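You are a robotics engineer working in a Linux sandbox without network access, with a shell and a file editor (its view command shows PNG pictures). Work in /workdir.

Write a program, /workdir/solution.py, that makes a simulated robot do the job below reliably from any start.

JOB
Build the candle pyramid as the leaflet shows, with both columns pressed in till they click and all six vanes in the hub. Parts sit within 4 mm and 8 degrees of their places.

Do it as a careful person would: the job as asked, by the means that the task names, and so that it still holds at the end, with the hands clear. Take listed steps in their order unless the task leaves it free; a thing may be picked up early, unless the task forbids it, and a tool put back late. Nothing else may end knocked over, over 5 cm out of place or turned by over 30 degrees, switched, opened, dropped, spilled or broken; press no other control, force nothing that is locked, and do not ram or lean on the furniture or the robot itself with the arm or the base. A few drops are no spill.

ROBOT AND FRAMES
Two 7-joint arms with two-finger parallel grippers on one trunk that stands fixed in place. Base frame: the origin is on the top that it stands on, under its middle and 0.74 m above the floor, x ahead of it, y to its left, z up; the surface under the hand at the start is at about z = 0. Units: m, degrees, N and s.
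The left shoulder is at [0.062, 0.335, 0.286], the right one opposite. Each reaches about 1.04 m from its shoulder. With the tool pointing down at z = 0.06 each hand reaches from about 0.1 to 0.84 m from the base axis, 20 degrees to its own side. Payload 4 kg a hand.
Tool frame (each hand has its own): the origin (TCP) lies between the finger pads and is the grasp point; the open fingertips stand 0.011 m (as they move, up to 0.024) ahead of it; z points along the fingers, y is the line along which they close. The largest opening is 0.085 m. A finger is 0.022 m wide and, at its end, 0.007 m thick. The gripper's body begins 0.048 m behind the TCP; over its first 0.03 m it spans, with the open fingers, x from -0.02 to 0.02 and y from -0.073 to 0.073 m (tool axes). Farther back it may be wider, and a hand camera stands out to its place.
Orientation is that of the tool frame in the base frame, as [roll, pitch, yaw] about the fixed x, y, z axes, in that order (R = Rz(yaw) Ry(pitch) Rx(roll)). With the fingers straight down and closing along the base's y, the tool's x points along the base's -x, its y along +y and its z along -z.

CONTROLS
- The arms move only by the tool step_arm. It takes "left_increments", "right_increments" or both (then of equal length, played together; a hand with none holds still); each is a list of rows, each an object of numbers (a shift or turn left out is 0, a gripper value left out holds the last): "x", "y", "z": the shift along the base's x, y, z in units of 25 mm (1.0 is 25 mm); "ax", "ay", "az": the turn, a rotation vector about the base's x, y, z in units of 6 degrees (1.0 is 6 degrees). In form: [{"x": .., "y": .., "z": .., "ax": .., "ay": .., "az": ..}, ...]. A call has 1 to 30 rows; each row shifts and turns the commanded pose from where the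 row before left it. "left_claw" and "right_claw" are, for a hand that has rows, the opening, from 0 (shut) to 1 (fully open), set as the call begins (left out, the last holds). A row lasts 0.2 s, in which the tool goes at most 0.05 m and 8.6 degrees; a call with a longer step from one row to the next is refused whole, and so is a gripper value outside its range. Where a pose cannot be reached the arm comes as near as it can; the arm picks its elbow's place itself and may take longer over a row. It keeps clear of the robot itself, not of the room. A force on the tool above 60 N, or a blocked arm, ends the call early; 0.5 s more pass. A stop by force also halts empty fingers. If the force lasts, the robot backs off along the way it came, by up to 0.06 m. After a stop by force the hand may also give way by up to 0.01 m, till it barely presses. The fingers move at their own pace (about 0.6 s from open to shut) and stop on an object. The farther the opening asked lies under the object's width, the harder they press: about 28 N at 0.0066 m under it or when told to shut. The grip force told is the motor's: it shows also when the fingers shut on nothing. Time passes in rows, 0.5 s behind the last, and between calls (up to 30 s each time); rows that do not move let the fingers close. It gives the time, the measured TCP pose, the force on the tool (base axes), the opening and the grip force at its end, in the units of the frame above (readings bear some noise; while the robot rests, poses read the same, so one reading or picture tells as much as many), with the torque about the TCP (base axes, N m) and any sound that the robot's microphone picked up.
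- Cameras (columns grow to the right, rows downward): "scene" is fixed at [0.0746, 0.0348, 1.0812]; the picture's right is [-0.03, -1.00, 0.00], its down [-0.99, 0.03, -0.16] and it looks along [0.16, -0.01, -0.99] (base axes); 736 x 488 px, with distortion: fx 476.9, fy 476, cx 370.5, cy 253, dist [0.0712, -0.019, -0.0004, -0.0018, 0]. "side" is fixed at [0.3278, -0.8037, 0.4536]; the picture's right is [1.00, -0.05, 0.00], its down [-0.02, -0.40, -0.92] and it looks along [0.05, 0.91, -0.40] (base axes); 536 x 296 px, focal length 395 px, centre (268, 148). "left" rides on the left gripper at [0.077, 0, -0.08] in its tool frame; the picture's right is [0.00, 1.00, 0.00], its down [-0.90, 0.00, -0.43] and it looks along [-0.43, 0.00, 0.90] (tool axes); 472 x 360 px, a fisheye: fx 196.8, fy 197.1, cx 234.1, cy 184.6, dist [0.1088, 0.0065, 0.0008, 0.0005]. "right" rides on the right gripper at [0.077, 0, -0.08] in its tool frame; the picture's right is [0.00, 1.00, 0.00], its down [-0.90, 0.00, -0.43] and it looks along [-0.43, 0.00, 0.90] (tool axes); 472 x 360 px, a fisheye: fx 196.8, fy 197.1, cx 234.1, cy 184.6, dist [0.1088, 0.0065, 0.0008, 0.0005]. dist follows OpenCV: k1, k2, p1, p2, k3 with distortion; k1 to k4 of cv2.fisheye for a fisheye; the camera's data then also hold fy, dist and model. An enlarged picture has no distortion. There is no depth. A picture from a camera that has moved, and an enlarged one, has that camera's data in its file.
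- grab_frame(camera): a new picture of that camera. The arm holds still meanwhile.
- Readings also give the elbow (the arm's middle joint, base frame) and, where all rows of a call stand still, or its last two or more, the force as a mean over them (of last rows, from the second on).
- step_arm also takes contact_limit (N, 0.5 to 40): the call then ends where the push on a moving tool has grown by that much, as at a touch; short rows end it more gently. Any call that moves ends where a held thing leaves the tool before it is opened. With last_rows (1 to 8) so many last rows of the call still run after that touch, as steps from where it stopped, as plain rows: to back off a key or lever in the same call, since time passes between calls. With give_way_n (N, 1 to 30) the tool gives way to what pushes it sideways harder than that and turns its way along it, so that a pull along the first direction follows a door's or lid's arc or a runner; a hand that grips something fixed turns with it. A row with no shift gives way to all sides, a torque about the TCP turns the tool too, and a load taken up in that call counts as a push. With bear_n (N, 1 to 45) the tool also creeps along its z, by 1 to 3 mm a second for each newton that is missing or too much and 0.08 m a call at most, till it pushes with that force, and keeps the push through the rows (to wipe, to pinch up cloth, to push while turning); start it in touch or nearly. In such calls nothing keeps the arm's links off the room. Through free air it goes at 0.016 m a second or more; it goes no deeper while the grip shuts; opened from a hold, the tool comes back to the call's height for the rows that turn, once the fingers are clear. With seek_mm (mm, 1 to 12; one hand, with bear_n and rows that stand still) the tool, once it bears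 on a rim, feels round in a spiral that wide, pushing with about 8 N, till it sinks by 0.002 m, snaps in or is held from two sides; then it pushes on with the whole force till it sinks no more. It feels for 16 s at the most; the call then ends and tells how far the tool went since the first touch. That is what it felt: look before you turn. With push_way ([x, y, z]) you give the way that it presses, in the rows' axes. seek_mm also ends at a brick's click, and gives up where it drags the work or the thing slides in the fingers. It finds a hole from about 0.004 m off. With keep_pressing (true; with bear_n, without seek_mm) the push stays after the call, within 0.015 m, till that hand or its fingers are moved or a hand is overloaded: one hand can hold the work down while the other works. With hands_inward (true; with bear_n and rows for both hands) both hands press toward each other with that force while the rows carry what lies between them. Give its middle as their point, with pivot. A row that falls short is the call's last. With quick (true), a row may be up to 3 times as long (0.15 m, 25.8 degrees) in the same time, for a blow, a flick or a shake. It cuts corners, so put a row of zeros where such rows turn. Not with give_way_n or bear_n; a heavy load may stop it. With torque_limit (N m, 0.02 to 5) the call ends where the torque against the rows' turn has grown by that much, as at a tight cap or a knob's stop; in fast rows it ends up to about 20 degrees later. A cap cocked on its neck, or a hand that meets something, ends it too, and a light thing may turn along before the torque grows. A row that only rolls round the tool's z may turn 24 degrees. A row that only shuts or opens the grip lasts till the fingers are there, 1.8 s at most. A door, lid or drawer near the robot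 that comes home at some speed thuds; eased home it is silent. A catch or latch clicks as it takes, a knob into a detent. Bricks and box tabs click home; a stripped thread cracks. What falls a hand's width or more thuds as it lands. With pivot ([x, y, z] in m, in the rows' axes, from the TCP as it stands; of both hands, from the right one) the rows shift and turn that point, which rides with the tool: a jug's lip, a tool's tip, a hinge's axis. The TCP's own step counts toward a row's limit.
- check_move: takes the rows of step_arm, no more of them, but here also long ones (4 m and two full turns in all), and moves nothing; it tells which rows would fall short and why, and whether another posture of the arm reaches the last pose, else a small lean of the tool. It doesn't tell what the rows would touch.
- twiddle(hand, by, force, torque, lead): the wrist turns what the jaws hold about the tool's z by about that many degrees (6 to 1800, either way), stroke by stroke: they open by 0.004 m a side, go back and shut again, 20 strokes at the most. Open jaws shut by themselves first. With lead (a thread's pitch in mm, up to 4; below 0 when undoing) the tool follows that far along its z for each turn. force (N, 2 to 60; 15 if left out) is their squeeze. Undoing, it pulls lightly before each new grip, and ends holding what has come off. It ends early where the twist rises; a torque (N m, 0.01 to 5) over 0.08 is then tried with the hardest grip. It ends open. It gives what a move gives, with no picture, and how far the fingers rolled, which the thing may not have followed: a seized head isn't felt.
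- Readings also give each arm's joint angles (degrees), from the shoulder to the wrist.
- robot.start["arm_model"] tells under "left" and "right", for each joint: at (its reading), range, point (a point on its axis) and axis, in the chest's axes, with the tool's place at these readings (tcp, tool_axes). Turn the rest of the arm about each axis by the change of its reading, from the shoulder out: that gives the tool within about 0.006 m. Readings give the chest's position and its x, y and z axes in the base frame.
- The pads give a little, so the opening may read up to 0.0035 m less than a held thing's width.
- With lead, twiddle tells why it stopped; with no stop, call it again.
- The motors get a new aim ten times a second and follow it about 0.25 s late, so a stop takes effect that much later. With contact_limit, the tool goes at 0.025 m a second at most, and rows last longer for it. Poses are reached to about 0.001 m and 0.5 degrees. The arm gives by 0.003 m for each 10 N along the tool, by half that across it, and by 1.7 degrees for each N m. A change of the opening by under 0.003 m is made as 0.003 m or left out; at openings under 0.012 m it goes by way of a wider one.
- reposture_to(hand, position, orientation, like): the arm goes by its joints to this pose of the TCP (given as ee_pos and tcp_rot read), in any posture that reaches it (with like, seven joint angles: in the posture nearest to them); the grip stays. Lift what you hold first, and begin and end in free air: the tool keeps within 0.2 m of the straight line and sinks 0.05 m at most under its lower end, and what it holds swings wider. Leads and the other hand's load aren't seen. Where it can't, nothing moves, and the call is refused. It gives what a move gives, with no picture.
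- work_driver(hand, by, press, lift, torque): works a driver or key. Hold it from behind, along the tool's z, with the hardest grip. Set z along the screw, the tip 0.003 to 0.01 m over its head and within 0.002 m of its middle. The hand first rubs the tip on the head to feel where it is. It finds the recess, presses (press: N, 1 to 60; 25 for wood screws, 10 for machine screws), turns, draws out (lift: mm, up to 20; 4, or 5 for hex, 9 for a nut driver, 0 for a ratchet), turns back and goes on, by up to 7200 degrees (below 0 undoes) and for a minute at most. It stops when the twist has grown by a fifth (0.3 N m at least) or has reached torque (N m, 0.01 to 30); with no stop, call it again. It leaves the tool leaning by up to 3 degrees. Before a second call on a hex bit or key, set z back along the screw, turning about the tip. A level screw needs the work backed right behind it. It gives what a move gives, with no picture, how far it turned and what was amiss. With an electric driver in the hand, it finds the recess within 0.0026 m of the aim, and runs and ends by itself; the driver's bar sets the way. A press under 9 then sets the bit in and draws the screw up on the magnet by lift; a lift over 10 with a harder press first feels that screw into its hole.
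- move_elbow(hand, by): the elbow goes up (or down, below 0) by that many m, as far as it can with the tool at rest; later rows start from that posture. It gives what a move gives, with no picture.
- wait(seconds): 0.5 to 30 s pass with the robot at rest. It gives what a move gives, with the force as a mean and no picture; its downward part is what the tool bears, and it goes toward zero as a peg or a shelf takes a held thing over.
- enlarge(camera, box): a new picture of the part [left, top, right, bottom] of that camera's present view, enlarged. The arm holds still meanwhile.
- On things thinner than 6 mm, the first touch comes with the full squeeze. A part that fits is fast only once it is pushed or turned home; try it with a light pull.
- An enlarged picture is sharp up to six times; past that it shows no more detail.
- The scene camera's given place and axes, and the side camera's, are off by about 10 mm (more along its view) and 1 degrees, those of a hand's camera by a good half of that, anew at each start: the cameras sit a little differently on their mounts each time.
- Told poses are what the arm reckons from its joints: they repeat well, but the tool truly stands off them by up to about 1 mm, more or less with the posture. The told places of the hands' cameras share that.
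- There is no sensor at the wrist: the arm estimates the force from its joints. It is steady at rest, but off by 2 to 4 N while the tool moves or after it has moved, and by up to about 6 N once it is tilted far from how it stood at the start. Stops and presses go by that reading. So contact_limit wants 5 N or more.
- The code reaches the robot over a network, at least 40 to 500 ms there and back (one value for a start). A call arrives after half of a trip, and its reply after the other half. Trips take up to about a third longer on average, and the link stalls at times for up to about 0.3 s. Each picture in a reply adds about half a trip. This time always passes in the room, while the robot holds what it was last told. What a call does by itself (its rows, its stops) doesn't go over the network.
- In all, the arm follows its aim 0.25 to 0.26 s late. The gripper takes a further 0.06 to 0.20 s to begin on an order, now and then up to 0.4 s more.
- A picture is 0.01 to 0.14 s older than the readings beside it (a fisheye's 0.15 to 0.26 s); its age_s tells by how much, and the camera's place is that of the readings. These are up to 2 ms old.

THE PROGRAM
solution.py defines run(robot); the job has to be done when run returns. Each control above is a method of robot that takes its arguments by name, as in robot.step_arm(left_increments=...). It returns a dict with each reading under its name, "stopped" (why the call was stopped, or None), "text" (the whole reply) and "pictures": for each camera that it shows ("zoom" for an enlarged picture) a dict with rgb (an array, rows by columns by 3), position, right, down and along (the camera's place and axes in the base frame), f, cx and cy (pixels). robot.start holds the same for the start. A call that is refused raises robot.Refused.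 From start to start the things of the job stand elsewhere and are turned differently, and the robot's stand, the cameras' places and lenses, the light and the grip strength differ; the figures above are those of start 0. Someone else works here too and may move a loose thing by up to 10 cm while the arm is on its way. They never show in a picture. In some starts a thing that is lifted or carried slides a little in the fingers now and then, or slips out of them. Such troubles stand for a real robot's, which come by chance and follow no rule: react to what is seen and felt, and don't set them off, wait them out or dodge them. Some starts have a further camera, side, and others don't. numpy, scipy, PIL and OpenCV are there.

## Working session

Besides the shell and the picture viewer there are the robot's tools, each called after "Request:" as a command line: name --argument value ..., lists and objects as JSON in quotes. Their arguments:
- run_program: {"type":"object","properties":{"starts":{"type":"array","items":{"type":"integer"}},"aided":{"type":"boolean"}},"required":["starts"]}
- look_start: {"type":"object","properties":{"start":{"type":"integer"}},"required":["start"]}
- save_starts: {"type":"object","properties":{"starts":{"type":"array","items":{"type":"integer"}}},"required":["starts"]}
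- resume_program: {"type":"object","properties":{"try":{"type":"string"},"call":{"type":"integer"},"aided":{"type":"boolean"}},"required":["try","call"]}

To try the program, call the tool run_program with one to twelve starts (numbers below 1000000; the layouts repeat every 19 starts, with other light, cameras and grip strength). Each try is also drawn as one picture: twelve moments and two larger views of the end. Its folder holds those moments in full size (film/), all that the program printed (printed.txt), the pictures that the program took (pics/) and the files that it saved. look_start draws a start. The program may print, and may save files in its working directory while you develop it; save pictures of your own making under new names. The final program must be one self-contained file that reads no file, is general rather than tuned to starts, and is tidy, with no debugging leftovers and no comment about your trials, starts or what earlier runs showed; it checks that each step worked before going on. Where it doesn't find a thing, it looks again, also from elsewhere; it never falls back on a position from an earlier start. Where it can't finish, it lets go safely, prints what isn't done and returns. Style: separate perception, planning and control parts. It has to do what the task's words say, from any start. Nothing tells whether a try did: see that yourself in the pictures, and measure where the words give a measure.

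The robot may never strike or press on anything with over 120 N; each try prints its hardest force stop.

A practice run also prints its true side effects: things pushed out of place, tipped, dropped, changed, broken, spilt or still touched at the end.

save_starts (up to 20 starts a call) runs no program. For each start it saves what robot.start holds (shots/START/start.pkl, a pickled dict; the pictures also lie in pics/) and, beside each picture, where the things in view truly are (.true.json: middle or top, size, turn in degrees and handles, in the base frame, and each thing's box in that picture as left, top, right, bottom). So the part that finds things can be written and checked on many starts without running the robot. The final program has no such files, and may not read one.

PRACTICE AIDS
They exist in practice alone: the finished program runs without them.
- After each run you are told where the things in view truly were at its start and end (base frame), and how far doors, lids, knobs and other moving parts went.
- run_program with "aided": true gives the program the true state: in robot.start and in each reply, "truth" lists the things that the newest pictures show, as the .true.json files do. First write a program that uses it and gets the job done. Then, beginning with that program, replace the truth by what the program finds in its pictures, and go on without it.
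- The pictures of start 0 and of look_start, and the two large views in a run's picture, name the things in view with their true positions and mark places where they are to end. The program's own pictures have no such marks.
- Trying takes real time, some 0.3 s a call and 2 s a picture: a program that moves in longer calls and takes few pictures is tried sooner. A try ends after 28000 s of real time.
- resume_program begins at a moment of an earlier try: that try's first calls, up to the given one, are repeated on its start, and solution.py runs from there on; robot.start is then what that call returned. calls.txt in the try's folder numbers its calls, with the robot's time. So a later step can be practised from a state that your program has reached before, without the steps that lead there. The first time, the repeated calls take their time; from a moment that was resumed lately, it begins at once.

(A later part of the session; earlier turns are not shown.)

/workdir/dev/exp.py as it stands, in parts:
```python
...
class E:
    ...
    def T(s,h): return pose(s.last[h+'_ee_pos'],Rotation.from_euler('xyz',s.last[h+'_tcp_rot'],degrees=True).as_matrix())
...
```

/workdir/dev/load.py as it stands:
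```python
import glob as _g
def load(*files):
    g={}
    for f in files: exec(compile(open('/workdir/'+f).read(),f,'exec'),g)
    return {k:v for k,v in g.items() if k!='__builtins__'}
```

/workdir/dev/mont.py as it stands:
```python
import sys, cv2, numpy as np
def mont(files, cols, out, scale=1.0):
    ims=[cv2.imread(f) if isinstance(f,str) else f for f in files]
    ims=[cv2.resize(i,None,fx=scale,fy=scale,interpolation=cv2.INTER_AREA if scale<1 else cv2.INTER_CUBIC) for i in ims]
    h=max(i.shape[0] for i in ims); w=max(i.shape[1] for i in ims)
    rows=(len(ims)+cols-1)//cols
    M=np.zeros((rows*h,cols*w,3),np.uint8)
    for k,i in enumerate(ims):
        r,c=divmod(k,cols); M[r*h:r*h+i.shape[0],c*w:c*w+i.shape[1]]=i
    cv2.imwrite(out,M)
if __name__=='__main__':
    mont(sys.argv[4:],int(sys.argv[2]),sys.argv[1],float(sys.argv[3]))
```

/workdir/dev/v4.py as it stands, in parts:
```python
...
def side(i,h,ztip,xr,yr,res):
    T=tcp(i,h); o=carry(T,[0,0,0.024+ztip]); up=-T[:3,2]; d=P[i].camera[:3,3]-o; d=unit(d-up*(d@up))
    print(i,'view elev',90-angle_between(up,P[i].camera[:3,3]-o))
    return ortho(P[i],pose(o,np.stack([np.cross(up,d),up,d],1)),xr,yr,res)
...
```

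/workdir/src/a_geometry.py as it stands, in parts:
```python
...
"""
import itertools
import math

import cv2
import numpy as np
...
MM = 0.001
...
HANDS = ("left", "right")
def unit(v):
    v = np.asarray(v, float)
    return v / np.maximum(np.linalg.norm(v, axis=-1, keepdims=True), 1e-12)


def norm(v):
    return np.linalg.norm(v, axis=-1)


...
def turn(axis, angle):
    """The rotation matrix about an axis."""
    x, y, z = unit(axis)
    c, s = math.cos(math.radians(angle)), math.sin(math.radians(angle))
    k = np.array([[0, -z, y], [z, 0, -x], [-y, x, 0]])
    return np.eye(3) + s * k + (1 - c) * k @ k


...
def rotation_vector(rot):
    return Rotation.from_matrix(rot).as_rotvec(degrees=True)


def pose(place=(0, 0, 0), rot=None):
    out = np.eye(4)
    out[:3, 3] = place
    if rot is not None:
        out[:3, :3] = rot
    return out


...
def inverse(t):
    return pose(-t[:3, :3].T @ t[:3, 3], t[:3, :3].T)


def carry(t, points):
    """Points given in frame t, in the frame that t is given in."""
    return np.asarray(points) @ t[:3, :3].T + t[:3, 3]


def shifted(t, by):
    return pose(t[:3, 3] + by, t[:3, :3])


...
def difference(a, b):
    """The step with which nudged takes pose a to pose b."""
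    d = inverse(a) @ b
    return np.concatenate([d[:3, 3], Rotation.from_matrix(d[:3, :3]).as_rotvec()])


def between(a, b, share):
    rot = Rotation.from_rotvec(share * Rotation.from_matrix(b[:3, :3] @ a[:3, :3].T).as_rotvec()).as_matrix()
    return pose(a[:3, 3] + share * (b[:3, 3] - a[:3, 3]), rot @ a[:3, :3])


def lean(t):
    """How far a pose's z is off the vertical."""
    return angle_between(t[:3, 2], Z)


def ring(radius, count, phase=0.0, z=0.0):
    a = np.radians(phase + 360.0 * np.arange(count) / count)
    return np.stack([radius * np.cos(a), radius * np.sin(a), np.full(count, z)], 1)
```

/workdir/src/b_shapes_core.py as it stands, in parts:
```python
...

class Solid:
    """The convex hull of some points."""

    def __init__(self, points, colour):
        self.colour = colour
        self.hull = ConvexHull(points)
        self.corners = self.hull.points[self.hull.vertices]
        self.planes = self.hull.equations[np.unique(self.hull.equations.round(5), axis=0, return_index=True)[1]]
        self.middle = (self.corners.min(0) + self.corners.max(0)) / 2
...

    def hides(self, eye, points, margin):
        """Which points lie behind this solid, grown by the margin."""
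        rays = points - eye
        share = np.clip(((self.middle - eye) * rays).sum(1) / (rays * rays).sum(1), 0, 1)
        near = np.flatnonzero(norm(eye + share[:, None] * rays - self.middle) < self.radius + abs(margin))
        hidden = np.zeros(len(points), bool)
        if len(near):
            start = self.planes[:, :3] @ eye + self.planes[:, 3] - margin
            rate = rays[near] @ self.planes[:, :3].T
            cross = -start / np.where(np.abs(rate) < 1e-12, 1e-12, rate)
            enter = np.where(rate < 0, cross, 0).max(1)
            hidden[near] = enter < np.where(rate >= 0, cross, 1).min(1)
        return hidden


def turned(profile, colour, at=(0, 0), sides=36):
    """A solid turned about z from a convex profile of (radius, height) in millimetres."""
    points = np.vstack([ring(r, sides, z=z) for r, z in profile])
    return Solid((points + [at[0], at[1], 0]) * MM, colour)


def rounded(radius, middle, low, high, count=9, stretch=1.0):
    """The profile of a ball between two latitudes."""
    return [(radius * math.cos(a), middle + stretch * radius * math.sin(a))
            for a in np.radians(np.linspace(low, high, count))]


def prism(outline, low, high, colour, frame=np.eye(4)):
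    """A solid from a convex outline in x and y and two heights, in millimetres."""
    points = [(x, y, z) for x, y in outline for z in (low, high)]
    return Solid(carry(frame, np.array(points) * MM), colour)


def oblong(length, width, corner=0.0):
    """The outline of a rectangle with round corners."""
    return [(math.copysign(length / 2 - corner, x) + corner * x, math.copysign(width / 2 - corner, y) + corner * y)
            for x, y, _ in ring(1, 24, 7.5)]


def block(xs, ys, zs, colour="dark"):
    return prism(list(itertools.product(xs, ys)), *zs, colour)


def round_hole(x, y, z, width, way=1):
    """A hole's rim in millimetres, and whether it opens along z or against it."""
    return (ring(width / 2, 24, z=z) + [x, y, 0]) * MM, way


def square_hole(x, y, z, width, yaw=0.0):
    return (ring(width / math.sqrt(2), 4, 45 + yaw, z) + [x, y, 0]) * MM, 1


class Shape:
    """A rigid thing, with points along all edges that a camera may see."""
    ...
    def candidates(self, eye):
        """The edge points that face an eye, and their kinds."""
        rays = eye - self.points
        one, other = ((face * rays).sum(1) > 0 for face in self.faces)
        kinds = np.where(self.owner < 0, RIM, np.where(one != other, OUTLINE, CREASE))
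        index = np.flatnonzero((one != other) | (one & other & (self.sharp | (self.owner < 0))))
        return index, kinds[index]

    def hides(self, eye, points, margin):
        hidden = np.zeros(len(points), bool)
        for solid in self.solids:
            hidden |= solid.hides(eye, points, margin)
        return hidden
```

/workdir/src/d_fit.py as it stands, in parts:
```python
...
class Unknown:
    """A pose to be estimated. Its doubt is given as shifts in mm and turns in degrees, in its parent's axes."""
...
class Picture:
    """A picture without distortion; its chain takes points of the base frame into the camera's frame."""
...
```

View /workdir/view/a.png

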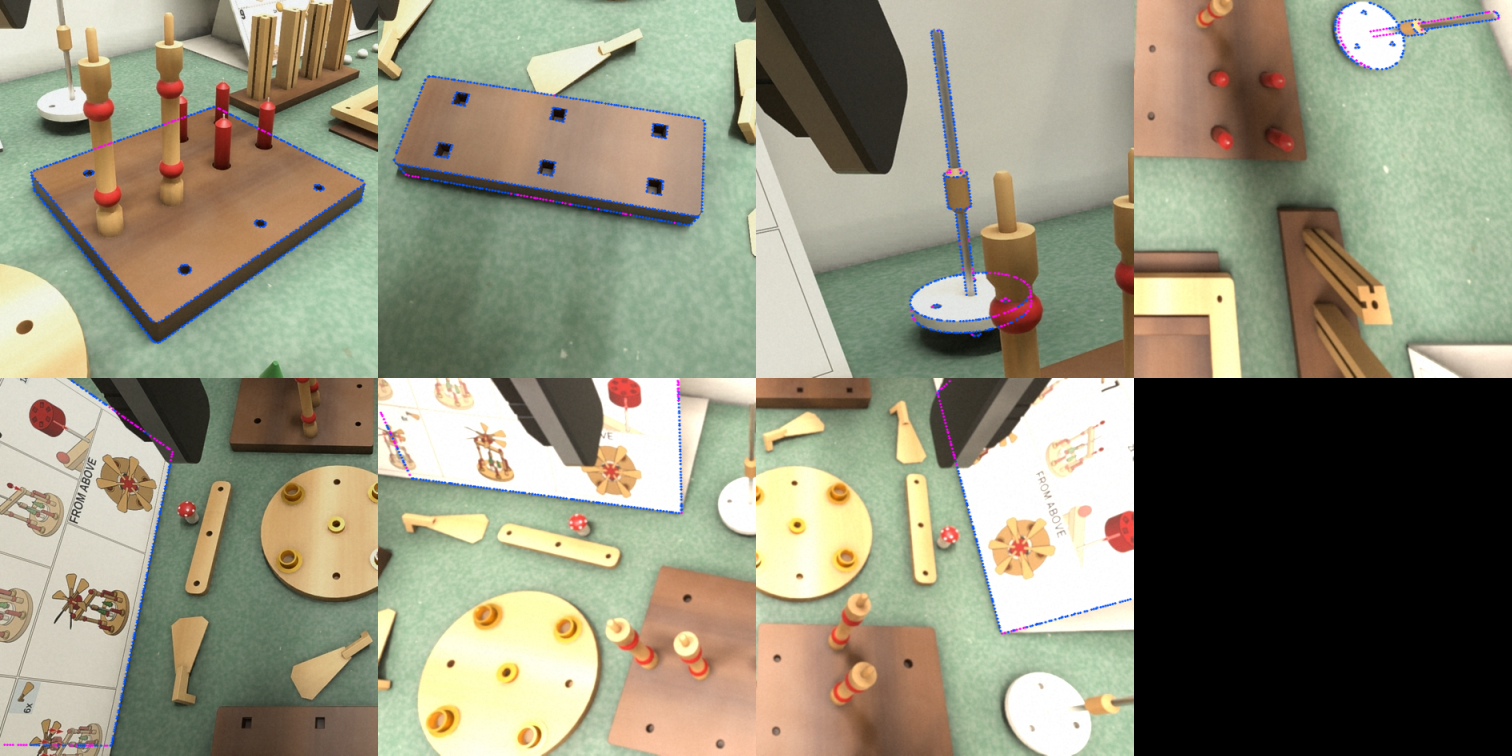

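```bash
cd /workdir && cat >> src/b_shapes_core.py <<'EOF'

    def visible(self, where, eye, blockers):
        """Some of the edge points that face an eye, in the base frame, and whether each is in plain view."""
        own_eye = carry(inverse(where), eye)
        index = self.candidates(own_eye)[0]
        points = self.points[index[::max(1, len(index) // 150)]]
        points = carry(where, points[~self.hides(own_eye, points, -0.04 * MM)])
        hidden = np.zeros(len(points), bool)
        for other, place in blockers:
            back = inverse(place)
            hidden |= other.hides(carry(back, eye), carry(back, points), 0.7 * MM)
        return points, ~hidden

    @functools.cached_property
    def skin(self):
        """Points all over the surface, a few millimetres apart."""
        spacing, chance, found = max(2 * MM, self.radius / 40), np.random.default_rng(0), [self.corners, self.points]
        for solid in self.solids:
            triangles = solid.hull.points[solid.hull.simplices]
            areas = norm(np.cross(triangles[:, 1] - triangles[:, 0], triangles[:, 2] - triangles[:, 0])) / 2
            drawn = chance.choice(len(areas), int(3 * areas.sum() / spacing ** 2), p=areas / areas.sum())
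            found.append(np.einsum("nk,nkd->nd", chance.dirichlet([1, 1, 1], len(drawn)), triangles[drawn]))
        return thinned(np.vstack(found), spacing)
EOF
python3 - <<'EOF'
import re
p='/workdir/src/a_geometry.py'; s=open(p).read()
s=s.replace("import itertools\n","import functools\nimport itertools\n").replace("import math\n","import math\nfrom dataclasses import dataclass, field\n")
s=s.rstrip()+'''


def thinned(points, spacing):
    """The first of the points in each cube of a grid."""
    return points[np.sort(np.unique(np.floor(points / spacing).astype(int), axis=0, return_index=True)[1])]


def raised(t, height):
    """A pose lifted to a height, if it is lower."""
    return shifted(t, max(0.0, height - t[2, 3]) * Z)


def line(a, b, step=0.015, twist=5.0):
    """Poses along the straight way from a to b, without a."""
    d = difference(a, b)
    count = max(1, math.ceil(norm(d[:3]) / step), math.ceil(math.degrees(norm(d[3:])) / twist))
    return [between(a, b, (k + 1) / count) for k in range(count)]
'''
open(p,'w').write(s)
p='/workdir/src/b_shapes_core.py'; s=open(p).read()
s=s.replace('''    def hides(self, eye, points, margin):
        hidden = np.zeros(len(points), bool)
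        for solid in self.solids:
            hidden |= solid.hides(eye, points, margin)
        return hidden
''','''    def hides(self, eye, points, margin):
        hidden = np.zeros(len(points), bool)
        if len(near_rays(eye, points, self.middle, self.radius + abs(margin))):
            for solid in self.solids:
                hidden |= solid.hides(eye, points, margin)
        return hidden
''')
s=s.replace('''        rays = points - eye
        share = np.clip(((self.middle - eye) * rays).sum(1) / (rays * rays).sum(1), 0, 1)
        near = np.flatnonzero(norm(eye + share[:, None] * rays - self.middle) < self.radius + abs(margin))
''','''        near = near_rays(eye, points, self.middle, self.radius + abs(margin))
''').replace("rate = rays[near] @","rate = (points[near] - eye) @")
s=s.replace('''class Solid:''','''def near_rays(eye, points, centre, radius):
    """Which of the rays from an eye to some points meet a ball."""
    rays = points - eye
    share = np.clip(rays @ (centre - eye) / (rays * rays).sum(1), 0, 1)
    return np.flatnonzero(norm(eye + share[:, None] * rays - centre) < radius)


class Solid:''')
open(p,'w').write(s)
EOF
cat > src/c_kit.py <<'EOF'


# ======================================================================================================================
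# Shapes of the kit and of the gripper, in millimetres. A part's z is its axis in the pyramid.
# ======================================================================================================================

BASE_TOP, COLUMN_REACH, CUPS = 16.0, 64.0, list(itertools.product((45.0, -45.0), (53.6, -53.6)))
COLUMN_HEAD, COLUMN_TOP, COLUMN_PEG = 126.5, 146.5, 10.0
DISC_TOP, DISC_REACH, SHAFT_TOP = 30.0, 25.0, 190.0
BAR_TOP, HUB_TOP, HUB_REACH, VANE_PEG = 10.0, 22.0, 18.0, 12.5


def pin(width, low, high, colour, chamfer=0.7):
    r = width / 2
    return turned([(r - chamfer, low), (r, low + chamfer), (r, high - chamfer), (r - chamfer, high)], colour, sides=24)


def base_shape():
    solids = [turned([(89.8, 0), (89.8, BASE_TOP)], "wood", sides=72), turned([(10, BASE_TOP), (10, 22)], "brass")]
    holes = [round_hole(0, 0, 22, 9.2)] + [round_hole(side * COLUMN_REACH, 0, BASE_TOP, 8.6) for side in (1, -1)]
    for at in CUPS:
        solids += [turned([(15, BASE_TOP), (15, 18)], "brass", at), turned([(10, 18), (10, 29)], "brass", at)]
        holes.append(round_hole(*at, 29, 15.6))
    return Shape("base", solids, holes)


def column_shape():
    beads = [turned(rounded(9.1, z, -48, 48, 7, 1.1), "red") for z in (32.5, 96.5)]
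    return Shape("column", [pin(8, -COLUMN_PEG, 1, "wood"), turned([(9, 0), (9, 17), (6.3, 23)], "wood"),
                            turned([(6.3, 23), (6.3, 106)], "wood"), *beads,
                            turned([(6.3, 106), (9, 110), (9, COLUMN_HEAD)], "wood"),
                            pin(6, COLUMN_HEAD - 1, COLUMN_TOP, "wood")])


def turntable_shape():
    solids = [pin(6, 0, SHAFT_TOP, "steel"), turned([(38, 21), (38, DISC_TOP)], "white", sides=48),
              turned([(7, 90), (7, 110)], "wood")]
    return Shape("turntable", solids, [round_hole(x, y, DISC_TOP, 6.6) for x, y, _ in ring(DISC_REACH, 3)])


def tree_shape():
    tiers = [[(10.5, 16), (10.5, 18), (5.5, 27)], [(8.4, 27), (8.4, 29), (4, 37)], [(6.3, 37), (6.3, 39), (1, 53.3)]]
    return Shape("tree", [pin(6, 0, 8, "brown"), turned([(7.3, 7), (7.3, 16)], "brown"),
                          *(turned(tier, "green") for tier in tiers)])


def toadstool_shape():
    return Shape("toadstool", [pin(6, 0, 8, "white"), turned([(7.3, 7), (6.2, 26)], "white"),
                               turned([(9.5, 26)] + rounded(10.5, 27, 0, 80, 6, 0.77), "red")])


def vane_shape():
    blade = [(x, side * width) for x, width in ((24.4, 7.1), (80.6, 20.1), (88.7, 12.1)) for side in (1, -1)]
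    return Shape("vane", [block((-3.9, 30), (-3.95, 3.95), (0, 9.2), "wood"),
                          block((-3.8, 3.8), (-3.8, 3.8), (-VANE_PEG, 0), "wood"),
                          prism(blade, -1.6, 0, "wood", pose([0, 0, 4.9 * MM], turn(X, 30)))])


SHAPES = {shape.name: shape for shape in (
    base_shape(), column_shape(), turntable_shape(), tree_shape(), toadstool_shape(), vane_shape(),
    Shape("candle", [turned([(5.8, 0), (7, 1.3), (7, 55.5), (1.5, 60.3)], "red")]),
    Shape("bar", [prism(oblong(152, 23.6, 8), 0, BAR_TOP, "wood")],
          [round_hole(x, 0, z, width, way) for x, width in ((-COLUMN_REACH, 6.9), (0, 7.5), (COLUMN_REACH, 6.9))
           for z, way in ((BAR_TOP, 1), (0, -1))]),
    Shape("knob", [turned(rounded(9.4, 7.6, -54, 85, 13), "red")], [round_hole(0, 0, 0, 7.5, -1)]),
    Shape("hub", [turned([(27.9, 0), (27.9, HUB_TOP)], "red", sides=48)],
          [square_hole(x, y, HUB_TOP, 8.8, 60 * k) for k, (x, y, _) in enumerate(ring(HUB_REACH, 6))]
          + [round_hole(0, 0, 0, 7.5, -1)]),
    Shape("holder", [prism(oblong(190, 215, 4), 0, 18, "brown")],
          [round_hole(x, y, 18, 7.9) for x, y in ((-74, -70), (-74, 0), (-74, 70), (62, 68))]),
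    Shape("rack", [prism(oblong(200, 70, 4), 0, 21, "brown")],
          [square_hole(x, y, 21, 9.5) for x in (-70, 0, 70) for y in (-20, 20)]))}

WIDEST = 0.085
MOUNT = pose([0.077, 0, -0.08], turn(Y, -25.5) @ turn(Z, 90))
FISHEYE = {"focal": np.array([196.8, 197.1]), "centre": np.array([234.1, 184.6]), "size": np.array([472, 360])}


def fingertip(opening):
    """How far the fingertips stand ahead of the TCP."""
    return math.sqrt(0.057 ** 2 - (opening / 2 - 0.0056) ** 2) - 0.0326


def gripper_blocks(opening):
    """The hand as rows of (x from, x to, y from, y to, z from, z to, rounding), mirrored in y; the camera is last."""
    half, tip = opening / 2 / MM, fingertip(opening) / MM
    return np.array([(-11, 11, half, half + 7, tip - 38, tip, 0),
                     (-7, 7, half, half + 13.5, tip - 38, tip - 6, 0),
                     (-20, 20, half, half + 33, tip - 55, tip - 37, 0),
                     (-20, 20, min(half, 10), 62 + 0.3 * half, -100, tip - 53, 0),
                     (-22, 22, 0, 45, -100, -48, 0),
                     (0, 0, 0, 0, -132, -90, 40),
                     (0, 0, 0, 0, -260, -132, 47),
                     (-55, -30, 0, 18, -123, -83, 0),
                     (30, 81, 0, 46, -173, -131, 0),
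                     (30, 99, 0, 22, -125, -80, 0)]) * MM


@functools.lru_cache(maxsize=None)
def _gripper_shape(millimetres, with_camera):
    solids = []
    for x0, x1, y0, y1, z0, z1, rounding in gripper_blocks(millimetres * MM)[:None if with_camera else -1] / MM:
        if rounding:
            solids.append(turned([(rounding, z0), (rounding, z1)], "dark", sides=12))
        else:
            solids += [block((x0, x1), (side * y0, side * y1), (z0, z1)) for side in (1, -1)]
    return Shape("gripper", solids, spacing=5 * MM)


def gripper_shape(opening, with_camera=True):
    return _gripper_shape(round(opening / MM), with_camera)


def hand_turn(side, tilt=0.0):
    """The tool pointing down with its camera toward a heading; a tilt leans the hand over to the camera's side."""
    return turn(Z, side) @ turn(Y, tilt) @ np.diag([1.0, -1.0, -1.0])
EOF
cat > src/g_motion.py <<'EOF'


# ======================================================================================================================
# Planning 1: postures and ways of the arms
# ======================================================================================================================

SWINGS = np.arange(-70.0, 71.0, 10.0)
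TRAVEL_HEIGHTS = (0.0, 0.13, 0.19, 0.25, 0.31, 0.37, 0.43)


class Arm:
    """Shoulder, elbow and wrist as a ball joint, a hinge and a ball joint."""

    GIRTHS = np.array([70, 60, 55, 55, 55, 60, 72, 60, 50, 48, 52, 62, 50]) * MM

    def __init__(self, model, chest):
        points, axes, frame = np.array(model["point"]), unit(model["axis"]), np.eye(4)
        straight = []
        for point, axis, at in zip(points, axes, model["at"]):
            straight.append((carry(frame, point), frame[:3, :3] @ axis))
            rot = turn(axis, -at)
            frame = frame @ pose(point - rot @ point, rot)
        self.signs = np.array([np.sign(axis[2 if i % 2 == 0 else 1]) for i, (_, axis) in enumerate(straight)])
        heights = [point[2] for point, _ in straight]
        self.shoulder = np.array([straight[0][0][0], straight[0][0][1], heights[1]]) + chest
        self.upper, self.fore = heights[3] - heights[1], heights[5] - heights[3]
        self.hand = carry(frame, model["tcp"])[2] - heights[5]
        self.limits = np.array(model["range"])

    def _links(self, joints):
        """The tool's pose, the elbow, the wrist and the joints' axes."""
        rot, rots = np.eye(3), []
        for k, angle in enumerate(np.radians(joints * self.signs)):
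            c, s = math.cos(angle), math.sin(angle)
            rot = rot @ ([[c, 0, s], [0, 1, 0], [-s, 0, c]] if k % 2 else [[c, -s, 0], [s, c, 0], [0, 0, 1]])
            rots.append(rot)
        elbow = self.shoulder + self.upper * rots[1][:, 2]
        wrist = elbow + self.fore * rots[3][:, 2]
        axes = np.array([r[:, 1 if k % 2 else 2] for k, r in enumerate(rots)]) * self.signs[:, None]
        return pose(wrist + self.hand * rot[:, 2], rot * [-1, -1, 1]), elbow, wrist, axes

    def tool(self, joints):
        return self._links(joints)[0]

    def balls(self, joints):
        """The middles of the balls that stand for the links; GIRTHS are their radii."""
        tool, elbow, wrist, _ = self._links(joints)
        return np.vstack([np.linspace(self.shoulder, elbow, 7), np.linspace(elbow, wrist, 6)[1:],
                          wrist + 0.07 * tool[:3, 2]])

    def follow(self, joints, tools):
        """The postures that the least joint motion passes through, or None if the way can't be followed."""
        out = []
        for goal in tools:
            for _ in range(2):
                tool, elbow, wrist, axes = self._links(joints)
                levers = tool[:3, 3] - np.array([self.shoulder] * 3 + [elbow] + [wrist] * 3)
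                error = np.concatenate([goal[:3, 3] - tool[:3, 3], np.cross(tool[:3, :3].T, goal[:3, :3].T).sum(0) / 2])
                rates = np.hstack([np.cross(axes, levers), axes])
                step = np.degrees(rates @ np.linalg.solve(rates.T @ rates + 1e-6 * np.eye(6), error))
                if np.abs(step).max() > 16:
                    return None
                joints = joints + step
            out.append(joints)
        return np.array(out)

    @staticmethod
    def _ball_joint(rots, flip):
        """The z, y, z angles of rotations, with the y angle of the given sign."""
        bend = flip * np.arccos(np.clip(rots[:, 2, 2], -1, 1))
        return np.degrees([np.arctan2(flip * rots[:, 1, 2], flip * rots[:, 0, 2]), bend,
                           np.arctan2(flip * rots[:, 2, 1], -flip * rots[:, 2, 0])]).T

    def postures(self, tool):
        """The joint angles [branch, swing, joint] for a tool pose, or None; a swing of 0 has the elbow highest."""
        wrist = tool[:3, 3] - self.hand * tool[:3, 2]
        span = norm(wrist - self.shoulder)
        cos_bend = (span ** 2 - self.upper ** 2 - self.fore ** 2) / (2 * self.upper * self.fore)
        if abs(cos_bend) >= 0.97:
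            return None
        way = (wrist - self.shoulder) / span
        up = unit(Z - way[2] * way)
        along = (span ** 2 + self.upper ** 2 - self.fore ** 2) / (2 * span)
        a = np.radians(SWINGS)[:, None]
        out = np.cos(a) * up + np.sin(a) * np.cross(way, up)
        elbows = self.shoulder + along * way + math.sqrt(self.upper ** 2 - along ** 2) * out
        upper, fore, hinge = unit(elbows - self.shoulder), unit(wrist - elbows), np.cross(out, way)
        at_shoulder = np.stack([np.cross(hinge, upper), hinge, upper], 2)
        at_wrist = np.stack([np.cross(hinge, fore), hinge, fore], 1) @ (tool[:3, :3] * [-1, -1, 1])
        bend = np.full((len(SWINGS), 1), math.degrees(math.acos(cos_bend)))
        shoulders, wrists = ([self._ball_joint(rots, flip) for flip in (1, -1)] for rots in (at_shoulder, at_wrist))
        return np.array([np.hstack([first, bend, last]) for first in shoulders for last in wrists]) * self.signs

    def slack(self, joints):
        """How far the joint nearest to an end of its range is from it."""
        return np.minimum(joints - self.limits[:, 0], self.limits[:, 1] - joints).min(-1)


class Space:
    """What one arm has to keep clear of: the top, walls as (normal, offset), and clouds as (points, radius)."""

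    def __init__(self, arm, joints, clouds, walls):
        self.arm, self.joints, self.walls = arm, joints, walls
        clouds = [(points, radius) for points, radius in clouds if len(points)]
        self.points = np.vstack([points for points, _ in clouds]).astype(np.float32)
        self.radii = np.concatenate([np.broadcast_to(radius, len(points)) for points, radius in clouds])
        thick = self.radii > 0.02
        self.thick, self.thin = (self.points[thick], self.radii[thick]), cKDTree(self.points[~thick])
        own_foot = np.linspace(arm.shoulder * [1, 1, 0], arm.shoulder, 8)
        self.points = np.vstack([self.points, own_foot]).astype(np.float32)
        self.radii = np.concatenate([self.radii, np.full(len(own_foot), 0.06)])

    def _room_gap(self, points, radii=0.0):
        return min(np.min(offset - points @ normal - radii) for normal, offset in self.walls)

    def ball_gap(self, centres, radii):
        """How far some balls are from everything, up to 0.05 m."""
        thin = self.thin.query(centres, distance_upper_bound=np.max(radii) + 0.05)[0] - radii
        thick = (norm(centres[:, None] - self.thick[0]) - self.thick[1]).min(1) - radii
        return min(thin.min(), thick.min(), np.min(centres[:, 2] - radii), self._room_gap(centres, radii), 0.05)

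    def arm_gap(self, joints):
        return self.ball_gap(self.arm.balls(joints)[1:], Arm.GIRTHS[1:])

    def hand_gap(self, tool, opening):
        """How far the hand is from everything, up to 0.03 m."""
        blocks, corners = gripper_blocks(opening), carry(tool, gripper_shape(opening).corners)
        gap = min(corners[:, 2].min(), self._room_gap(corners), 0.03)
        local = (self.points - tool[:3, 3].astype(np.float32)) @ tool[:3, :3].astype(np.float32)
        local[:, 1] = np.abs(local[:, 1])
        beyond = np.maximum(np.maximum(np.abs(local[:, 0] - 0.022) - 0.077, local[:, 1] - 0.076), local[:, 2] - 0.025)
        near = np.flatnonzero(beyond - self.radii < gap)
        if len(near):
            outside = np.maximum(np.maximum(blocks[:, 0:6:2] - local[near, None], local[near, None] - blocks[:, 1:6:2]), 0)
            across = np.maximum(np.hypot(outside[..., 0], outside[..., 1]) - blocks[:, 6], 0)
            gap = min(gap, (np.hypot(across, outside[..., 2]).min(1) - self.radii[near]).min())
        return gap

    def gap(self, tool, opening, load):
        """How far the hand and its load, as points in the tool's frame, are from everything."""
        gap = self.hand_gap(tool, opening)
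        return gap if load is None else min(gap, self.ball_gap(carry(tool, load), 0.0))

    def posture(self, tools):
        """The best posture for the first of some tool poses from which the others are reached, and its cost."""
        postures = [self.arm.postures(tool) for tool in tools]
        if any(p is None for p in postures):
            return None, math.inf
        postures = np.array(postures)
        slack = self.arm.slack(postures).min(0)
        jump = np.abs(np.diff(postures, axis=0)).max((0, 3)) if len(tools) > 1 else 0
        cost = (0.25 * np.abs(SWINGS) + 1.5 * np.maximum(0, 25 - slack) + np.array([0, 25, 15, 40])[:, None]
                + 0.08 * np.abs(postures[0] - self.joints).max(-1) + np.where((slack < 7) | (jump > 60), math.inf, 0))
        for branch, swing in list(zip(*np.unravel_index(np.argsort(cost, None), cost.shape)))[:16]:
            if cost[branch, swing] == math.inf:
                break
            if all(self.arm_gap(joints) > 0.025 for joints in postures[:, branch, swing]):
                return postures[0, branch, swing], cost[branch, swing]
        return None, math.inf

    def trace(self, joints, stops):
        """The postures along straight moves through some tool poses, or None if the arm can't make them safely."""
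        poses = [self.arm.tool(joints)] + list(stops)
        path = self.arm.follow(joints, [tool for a, b in zip(poses, poses[1:]) for tool in line(a, b)])
        if path is None or self.arm.slack(path).min() < min(4, self.arm.slack(joints) - 0.5):
            return None
        least = min(0.015, self.arm_gap(joints) - 0.002)
        return path if all(self.arm_gap(posture) >= least for posture in path[::-2]) else None

    def free(self, tools, opening, load, margin):
        return all(self.gap(tool, opening, load) >= margin for tool in tools)

    def _swing(self, start, end, opening, load):
        """The postures in which a move by the joints is made, leg by leg, or None if it isn't free."""
        path = np.linspace(start, end, 2 + int(np.abs(end - start).sum() / 4))
        tools = [self.arm.tool(joints) for joints in path]
        tilts = [180 - lean(tool) for tool in tools]
        if load is not None and max(tilts) > max(tilts[0], tilts[-1]) + 15:
            return None
        least = min(0.02, self.arm_gap(start) - 0.002)
        if not self.free(tools, opening, load, 0.027) or any(self.arm_gap(joints) < least for joints in path):
            return None
        return self._legs(path, np.array([tool[:3, 3] for tool in tools]))

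    def _legs(self, path, places):
        """Splits a path till the tool keeps near the straight line of each leg."""
        chord = np.linspace(places[0], places[-1], len(places))
        if norm(places - chord).max() < 0.15 and places[:, 2].min() > chord[:, 2].min() - 0.035:
            return [path[-1]]
        half = len(path) // 2
        return self._legs(path[:half + 1], places[:half + 1]) + self._legs(path[half:], places[half:])

    def route(self, stops, opening, load=None):
        """Steps that bring the tool to the first stop, in a posture that reaches the others; None if there are none.

        A step is a tool pose to go to in a straight line, or a posture to go to by the joints.
        """
        here, chance, ends = self.arm.tool(self.joints), np.random.default_rng(0), []
        best, _ = self.posture(stops)
        if best is None:
            return None
        lowest = min(here[2, 3], stops[0][2, 3])
        for height in (h for h in TRAVEL_HEIGHTS if not 0 < h <= lowest):
            start, end = raised(here, height), raised(stops[0], height)
            least = min(0.003, self.gap(here, opening, load) - MM, self.gap(stops[0], opening, load) - MM)
            rise = self.trace(self.joints, [start])
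            if rise is None or not self.free(line(here, start) + line(stops[0], end), opening, load, least):
                continue
            margin = min(0.015, 0.2 * norm(start[:3, 3] - end[:3, 3]))
            if self.free(line(start, end), opening, load, margin):
                across = self.trace(rise[-1], [end, stops[0]])
                if (across is not None and np.abs(across[-1] - best).max() < 25 and self.arm.slack(across).min() > 8
                        and self.trace(across[-1], stops) is not None):
                    return [start, end, stops[0]]
            posture, _ = self.posture([end, *stops])
            if posture is not None and self.trace(posture, stops) is not None:
                ends.append((start, rise[-1], posture))
                legs = self._swing(rise[-1], posture, opening, load)
                if legs:
                    return [start, *legs, stops[0]]
        for attempt in range(60 if ends else 0):
            start, first, last = ends[-1 - attempt % min(2, len(ends))]
            via = (first + last) / 2 + chance.normal(0, 8 + attempt / 2, 7)
            if self.arm.slack(via) > 8 and self.arm_gap(via) > 0.03:
                out = self._swing(first, via, opening, load)
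                back = out and self._swing(via, last, opening, load)
                if back:
                    return [start, *out, *back, stops[0]]
        return None
EOF
```

```text
(no output)
```

```bash
cd /workdir && cat > src/i_control.py <<'EOF'


# ======================================================================================================================
# Control: the robot's calls
# ======================================================================================================================

class Setback(Exception):
    """A step didn't work out; it may be tried anew."""


class Rig:
    """The two arms and their cameras."""

    def __init__(self, robot):
        start = robot.start
        self.robot, self.readings = robot, dict(start)
        self.arms = {hand: Arm(start["arm_model"][hand], np.array(start["chest position"])) for hand in HANDS}
        self.lenses = {hand: inverse(MOUNT) for hand in HANDS}
        self.offsets = {hand: np.zeros(3) for hand in HANDS}

    def call(self, name, **arguments):
        try:
            reply = getattr(self.robot, name)(**arguments)
        except self.robot.Refused as refusal:
            raise Setback(f"{name} was refused: {refusal}") from refusal
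        self.readings.update(reply)
        return reply

    def tool(self, hand):
        rot = Rotation.from_euler("xyz", self.readings[hand + "_tcp_rot"], degrees=True).as_matrix()
        return pose(self.readings[hand + "_ee_pos"] + self.offsets[hand], rot)

    def joints(self, hand):
        return np.array(self.readings[hand + "_joint angles"], float)

    def opening(self, hand):
        return float(np.clip(self.readings[hand + "_opening"], 0, WIDEST))

    def force(self, hand):
        return np.array(self.readings[hand + "_wrist_force"])

    def camera(self, hand, tool=None):
        return (self.tool(hand) if tool is None else tool) @ inverse(self.lenses[hand])

    @staticmethod
    def _rows(start, end, step):
        """Rows for a straight move that begins and ends gently; step is the longest shift of a row."""
        shift, twist = end[:3, 3] - start[:3, 3], rotation_vector(end[:3, :3] @ start[:3, :3].T)
        length = max(norm(shift) / step, norm(twist) / min(8.0, 2 + 180 * step))
        if length < 1e-3:
            return []
        for count in itertools.count(1):
            shares = np.minimum(np.minimum(np.arange(count) + 1, count - np.arange(count)) / 2.5, 1)
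            if shares.sum() >= length:
                whole = np.concatenate([shift / 0.025, twist / 6])
                return [dict(zip(("x", "y", "z", "ax", "ay", "az"), (share * whole).tolist()))
                        for share in shares / shares.sum()]

    def glide(self, hand, stops, step=0.04, opening=None, **options):
        """Moves in straight lines through some tool poses; gives the reason if the move was stopped."""
        poses = [self.tool(hand), *stops]
        rows = [row for a, b in zip(poses, poses[1:]) for row in self._rows(a, b, step)] + [{}]
        if opening is not None:
            options[hand + "_claw"] = float(np.clip(opening / WIDEST, 0, 1))
        for first in range(0, len(rows), 30):
            stopped = self.call("step_arm", **{hand + "_increments": rows[first:first + 30]}, **options)["stopped"]
            if stopped:
                return stopped
        return None

    def set_fingers(self, hand, opening):
        self.glide(hand, [], opening=opening)
        return self.opening(hand)

    def take_route(self, hand, steps, step=0.04):
        """Follows the steps of a route and checks that the tool got there."""
        for straight, group in itertools.groupby(steps, lambda s: s.ndim == 2):
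            for stops in [list(group)] if straight else group:
                goal = stops[-1] if straight else self.arms[hand].tool(stops)
                stopped = self.glide(hand, stops, step) if straight else self.call(
                    "reposture_to", hand=hand, position=goal[:3, 3].tolist(), like=stops.tolist(),
                    orientation=Rotation.from_matrix(goal[:3, :3]).as_euler("xyz", degrees=True).tolist())["stopped"]
                miss = difference(goal, self.tool(hand))
                if stopped or norm(miss[:3]) > 0.006 or norm(miss[3:]) > math.radians(3):
                    raise Setback(f"the {hand} hand didn't arrive: {stopped or 'it fell short'}")

    def picture(self, hand, box, shift=0.25, twist=0.04):
        """An enlarged picture; its camera may be off by about that shift in mm and that twist."""
        data = self.call("enlarge", camera=hand, box=[int(round(side)) for side in box])["pictures"]["zoom"]
        picture = Picture(data, [Unknown(np.eye(4), shift, twist), self.lenses[hand], inverse(self.tool(hand))])
        picture.hand = hand
        return picture

    def picture_of(self, hand, points, margin, **doubt):
        """An enlarged picture that shows some points with a margin round them."""
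        seen = carry(inverse(self.camera(hand)), points)
        pixels = fisheye_pixels(seen)
        pad = margin * FISHEYE["focal"][0] / norm(seen).min()
        middle = np.clip((pixels.min(0) + pixels.max(0)) / 2, 60, FISHEYE["size"] - 50)
        half = np.clip((pixels.max(0) - pixels.min(0)) / 2 + pad, 36, 125)
        half = np.maximum(half, 0.75 * half.max())
        low, high = np.maximum(middle - half, [30, 0]), np.minimum(middle + half, FISHEYE["size"] - [30, 0])
        return self.picture(hand, [*low, *high], **doubt)
EOF
python3 - <<'EOF'
p='/workdir/src/c_kit.py'; s=open(p).read()
s=s.replace('''def fingertip(''','''def fisheye_pixels(seen):
    """Where points of a hand camera's frame lie in its plain picture."""
    angle = np.arctan2(norm(seen[..., :2]), seen[..., 2])[..., None]
    return FISHEYE["centre"] + FISHEYE["focal"] * unit(seen[..., :2]) * (angle + 0.1088 * angle ** 3 + 0.0065 * angle ** 5)


def fingertip(''')
open(p,'w').write(s)
EOF
cat > dev/w1.py <<'EOF'
from load import load
globals().update(load('src/a_geometry.py','dev/tools.py'))
def find_walls(data):
    rgb = cv2.GaussianBlur(data["rgb"], (0, 0), 1.2).astype(float) + 4
    green = ndimage.binary_opening((rgb[..., 1] > 1.08 * rgb[..., 0]) & (rgb[..., 1] > 1.03 * rgb[..., 2]), iterations=3)
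    labels, _ = ndimage.label(green)
    green &= np.bincount(labels.ravel())[labels] > 600
    pixels = np.argwhere(green)[::3, ::-1].astype(float)
    matrix = np.array([[data["f"], 0, data["cx"]], [0, data.get("fy", data["f"]), data["cy"]], [0, 0, 1]])
    flat = cv2.undistortPoints(pixels[:, None], matrix, np.array(data.get("dist", np.zeros(5)), float))[:, 0]
    rays = np.column_stack([flat, np.ones(len(flat))]) @ np.array([data["right"], data["down"], data["along"]])
    points = data["position"] - rays * data["position"][2] / rays[:, 2:]
    yaw = min(np.arange(-20, 20.1, 0.25), key=lambda a: np.ptp(points @ turn(Z, a)[:, 0]))
    return [(normal, (points @ normal).max()) for normal in turn(Z, yaw).T[:2]],points,yaw
import json
for k in range(19):
    s=pickle.load(open(f'../shots/{k}/start.pkl','rb')); w,P,yaw=find_walls(s['pictures']['scene'])
    B=[t for t in json.load(open(f'../shots/{k}/pics/000_scene.true.json'))['things'] if 'base' in t['name']][0]['centre']
    print(k,'yaw',yaw,'back %.3f left %.3f front %.3f'%(w[0][1],w[1][1],(P@w[0][0]).min()),'base->back %.3f left %.3f'%(w[0][1]-w[0][0]@B,w[1][1]-w[1][0]@B),B[:2],np.round(s['left_ee_pos'],2),np.round(s['right_ee_pos'],2))
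print({k:(v if k!='rgb' else 0) for k,v in s['pictures']['scene'].items()})
EOF
cd dev && python3 w1.py
```

```text
0 yaw -0.25 back 0.751 left 0.555 front -0.053 base->back 0.419 left 0.551 [0.332, 0.002] [0.54 0.04 0.32] [ 0.37 -0.27  0.33]
1 yaw -0.75 back 0.742 left 0.602 front -0.058 base->back 0.482 left 0.538 [0.261, 0.06] [0.42 0.18 0.3 ] [ 0.48 -0.26  0.3 ]
2 yaw 1.5 back 0.747 left 0.431 front -0.051 base->back 0.438 left 0.538 [0.312, -0.099] [ 0.54 -0.05  0.29] [ 0.38 -0.58  0.35]
3 yaw 1.25 back 0.745 left 0.557 front -0.054 base->back 0.403 left 0.540 [0.341, 0.024] [0.44 0.13 0.26] [ 0.49 -0.22  0.31]
4 yaw -0.5 back 0.750 left 0.559 front -0.040 base->back 0.427 left 0.558 [0.323, -0.002] [0.45 0.1  0.29] [ 0.46 -0.37  0.27]
5 yaw 0.25 back 0.753 left 0.750 front -0.040 base->back 0.455 left 0.545 [0.297, 0.207] [0.56 0.42 0.26] [ 0.37 -0.04  0.35]
6 yaw 0.25 back 0.754 left 0.440 front -0.045 base->back 0.447 left 0.520 [0.307, -0.078] [0.54 0.03 0.29] [ 0.46 -0.55  0.29]
7 yaw -0.25 back 0.756 left 0.649 front -0.044 base->back 0.416 left 0.554 [0.34, 0.093] [0.49 0.24 0.32] [ 0.45 -0.1   0.3 ]
8 yaw 0.25 back 0.674 left 0.602 front -0.121 base->back 0.392 left 0.548 [0.282, 0.055] [0.43 0.16 0.27] [ 0.49 -0.24  0.26]
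9 yaw -0.5 back 0.729 left 0.544 front -0.055 base->back 0.397 left 0.536 [0.332, 0.005] [0.54 0.06 0.29] [ 0.35 -0.29  0.35]
10 yaw 0.5 back 0.765 left 0.525 front -0.029 base->back 0.428 left 0.497 [0.337, 0.031] [0.54 0.04 0.35] [ 0.44 -0.39  0.32]
11 yaw 0.5 back 0.715 left 0.585 front -0.086 base->back 0.471 left 0.543 [0.244, 0.044] [0.44 0.13 0.35] [ 0.48 -0.34  0.31]
12 yaw -0.25 back 0.778 left 0.640 front -0.029 base->back 0.446 left 0.533 [0.332, 0.105] [0.46 0.28 0.35] [ 0.45 -0.11  0.28]
13 yaw -0.25 back 0.754 left 0.570 front -0.052 base->back 0.412 left 0.562 [0.342, 0.007] [0.43 0.15 0.34] [ 0.48 -0.25  0.28]
14 yaw 0.0 back 0.737 left 0.452 front -0.052 base->back 0.405 left 0.547 [0.332, -0.095] [ 0.38 -0.    0.26] [ 0.46 -0.6   0.24]
15 yaw -0.25 back 0.738 left 0.650 front -0.055 base->back 0.407 left 0.544 [0.332, 0.105] [0.5  0.32 0.28] [ 0.43 -0.15  0.31]
16 yaw 0.25 back 0.693 left 0.453 front -0.102 base->back 0.411 left 0.499 [0.282, -0.045] [0.54 0.02 0.3 ] [ 0.43 -0.43  0.32]
17 yaw -0.5 back 0.772 left 0.727 front -0.024 base->back 0.440 left 0.531 [0.334, 0.193] [0.48 0.26 0.26] [ 0.44 -0.14  0.26]
18 yaw 1.25 back 0.759 left 0.554 front -0.043 base->back 0.433 left 0.563 [0.326, -0.002] [0.45 0.09 0.29] [ 0.36 -0.28  0.34]
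{'position': array([ 0.073, -0.038,  1.056]), 'right': array([ 0.122, -0.993,  0.   ]), 'down': array([-0.97 , -0.119, -0.21 ]), 'along': array([ 0.209,  0.026, -0.978]), 'f': 476.8, 'cx': 370.5, 'cy': 253.0, 'fy': 475.9, 'dist': array([ 0.071, -0.019, -0.   , -0.002,  0.   ]), 'model': 'radial', 'age_s': 0.034, 'rgb': 0}
```

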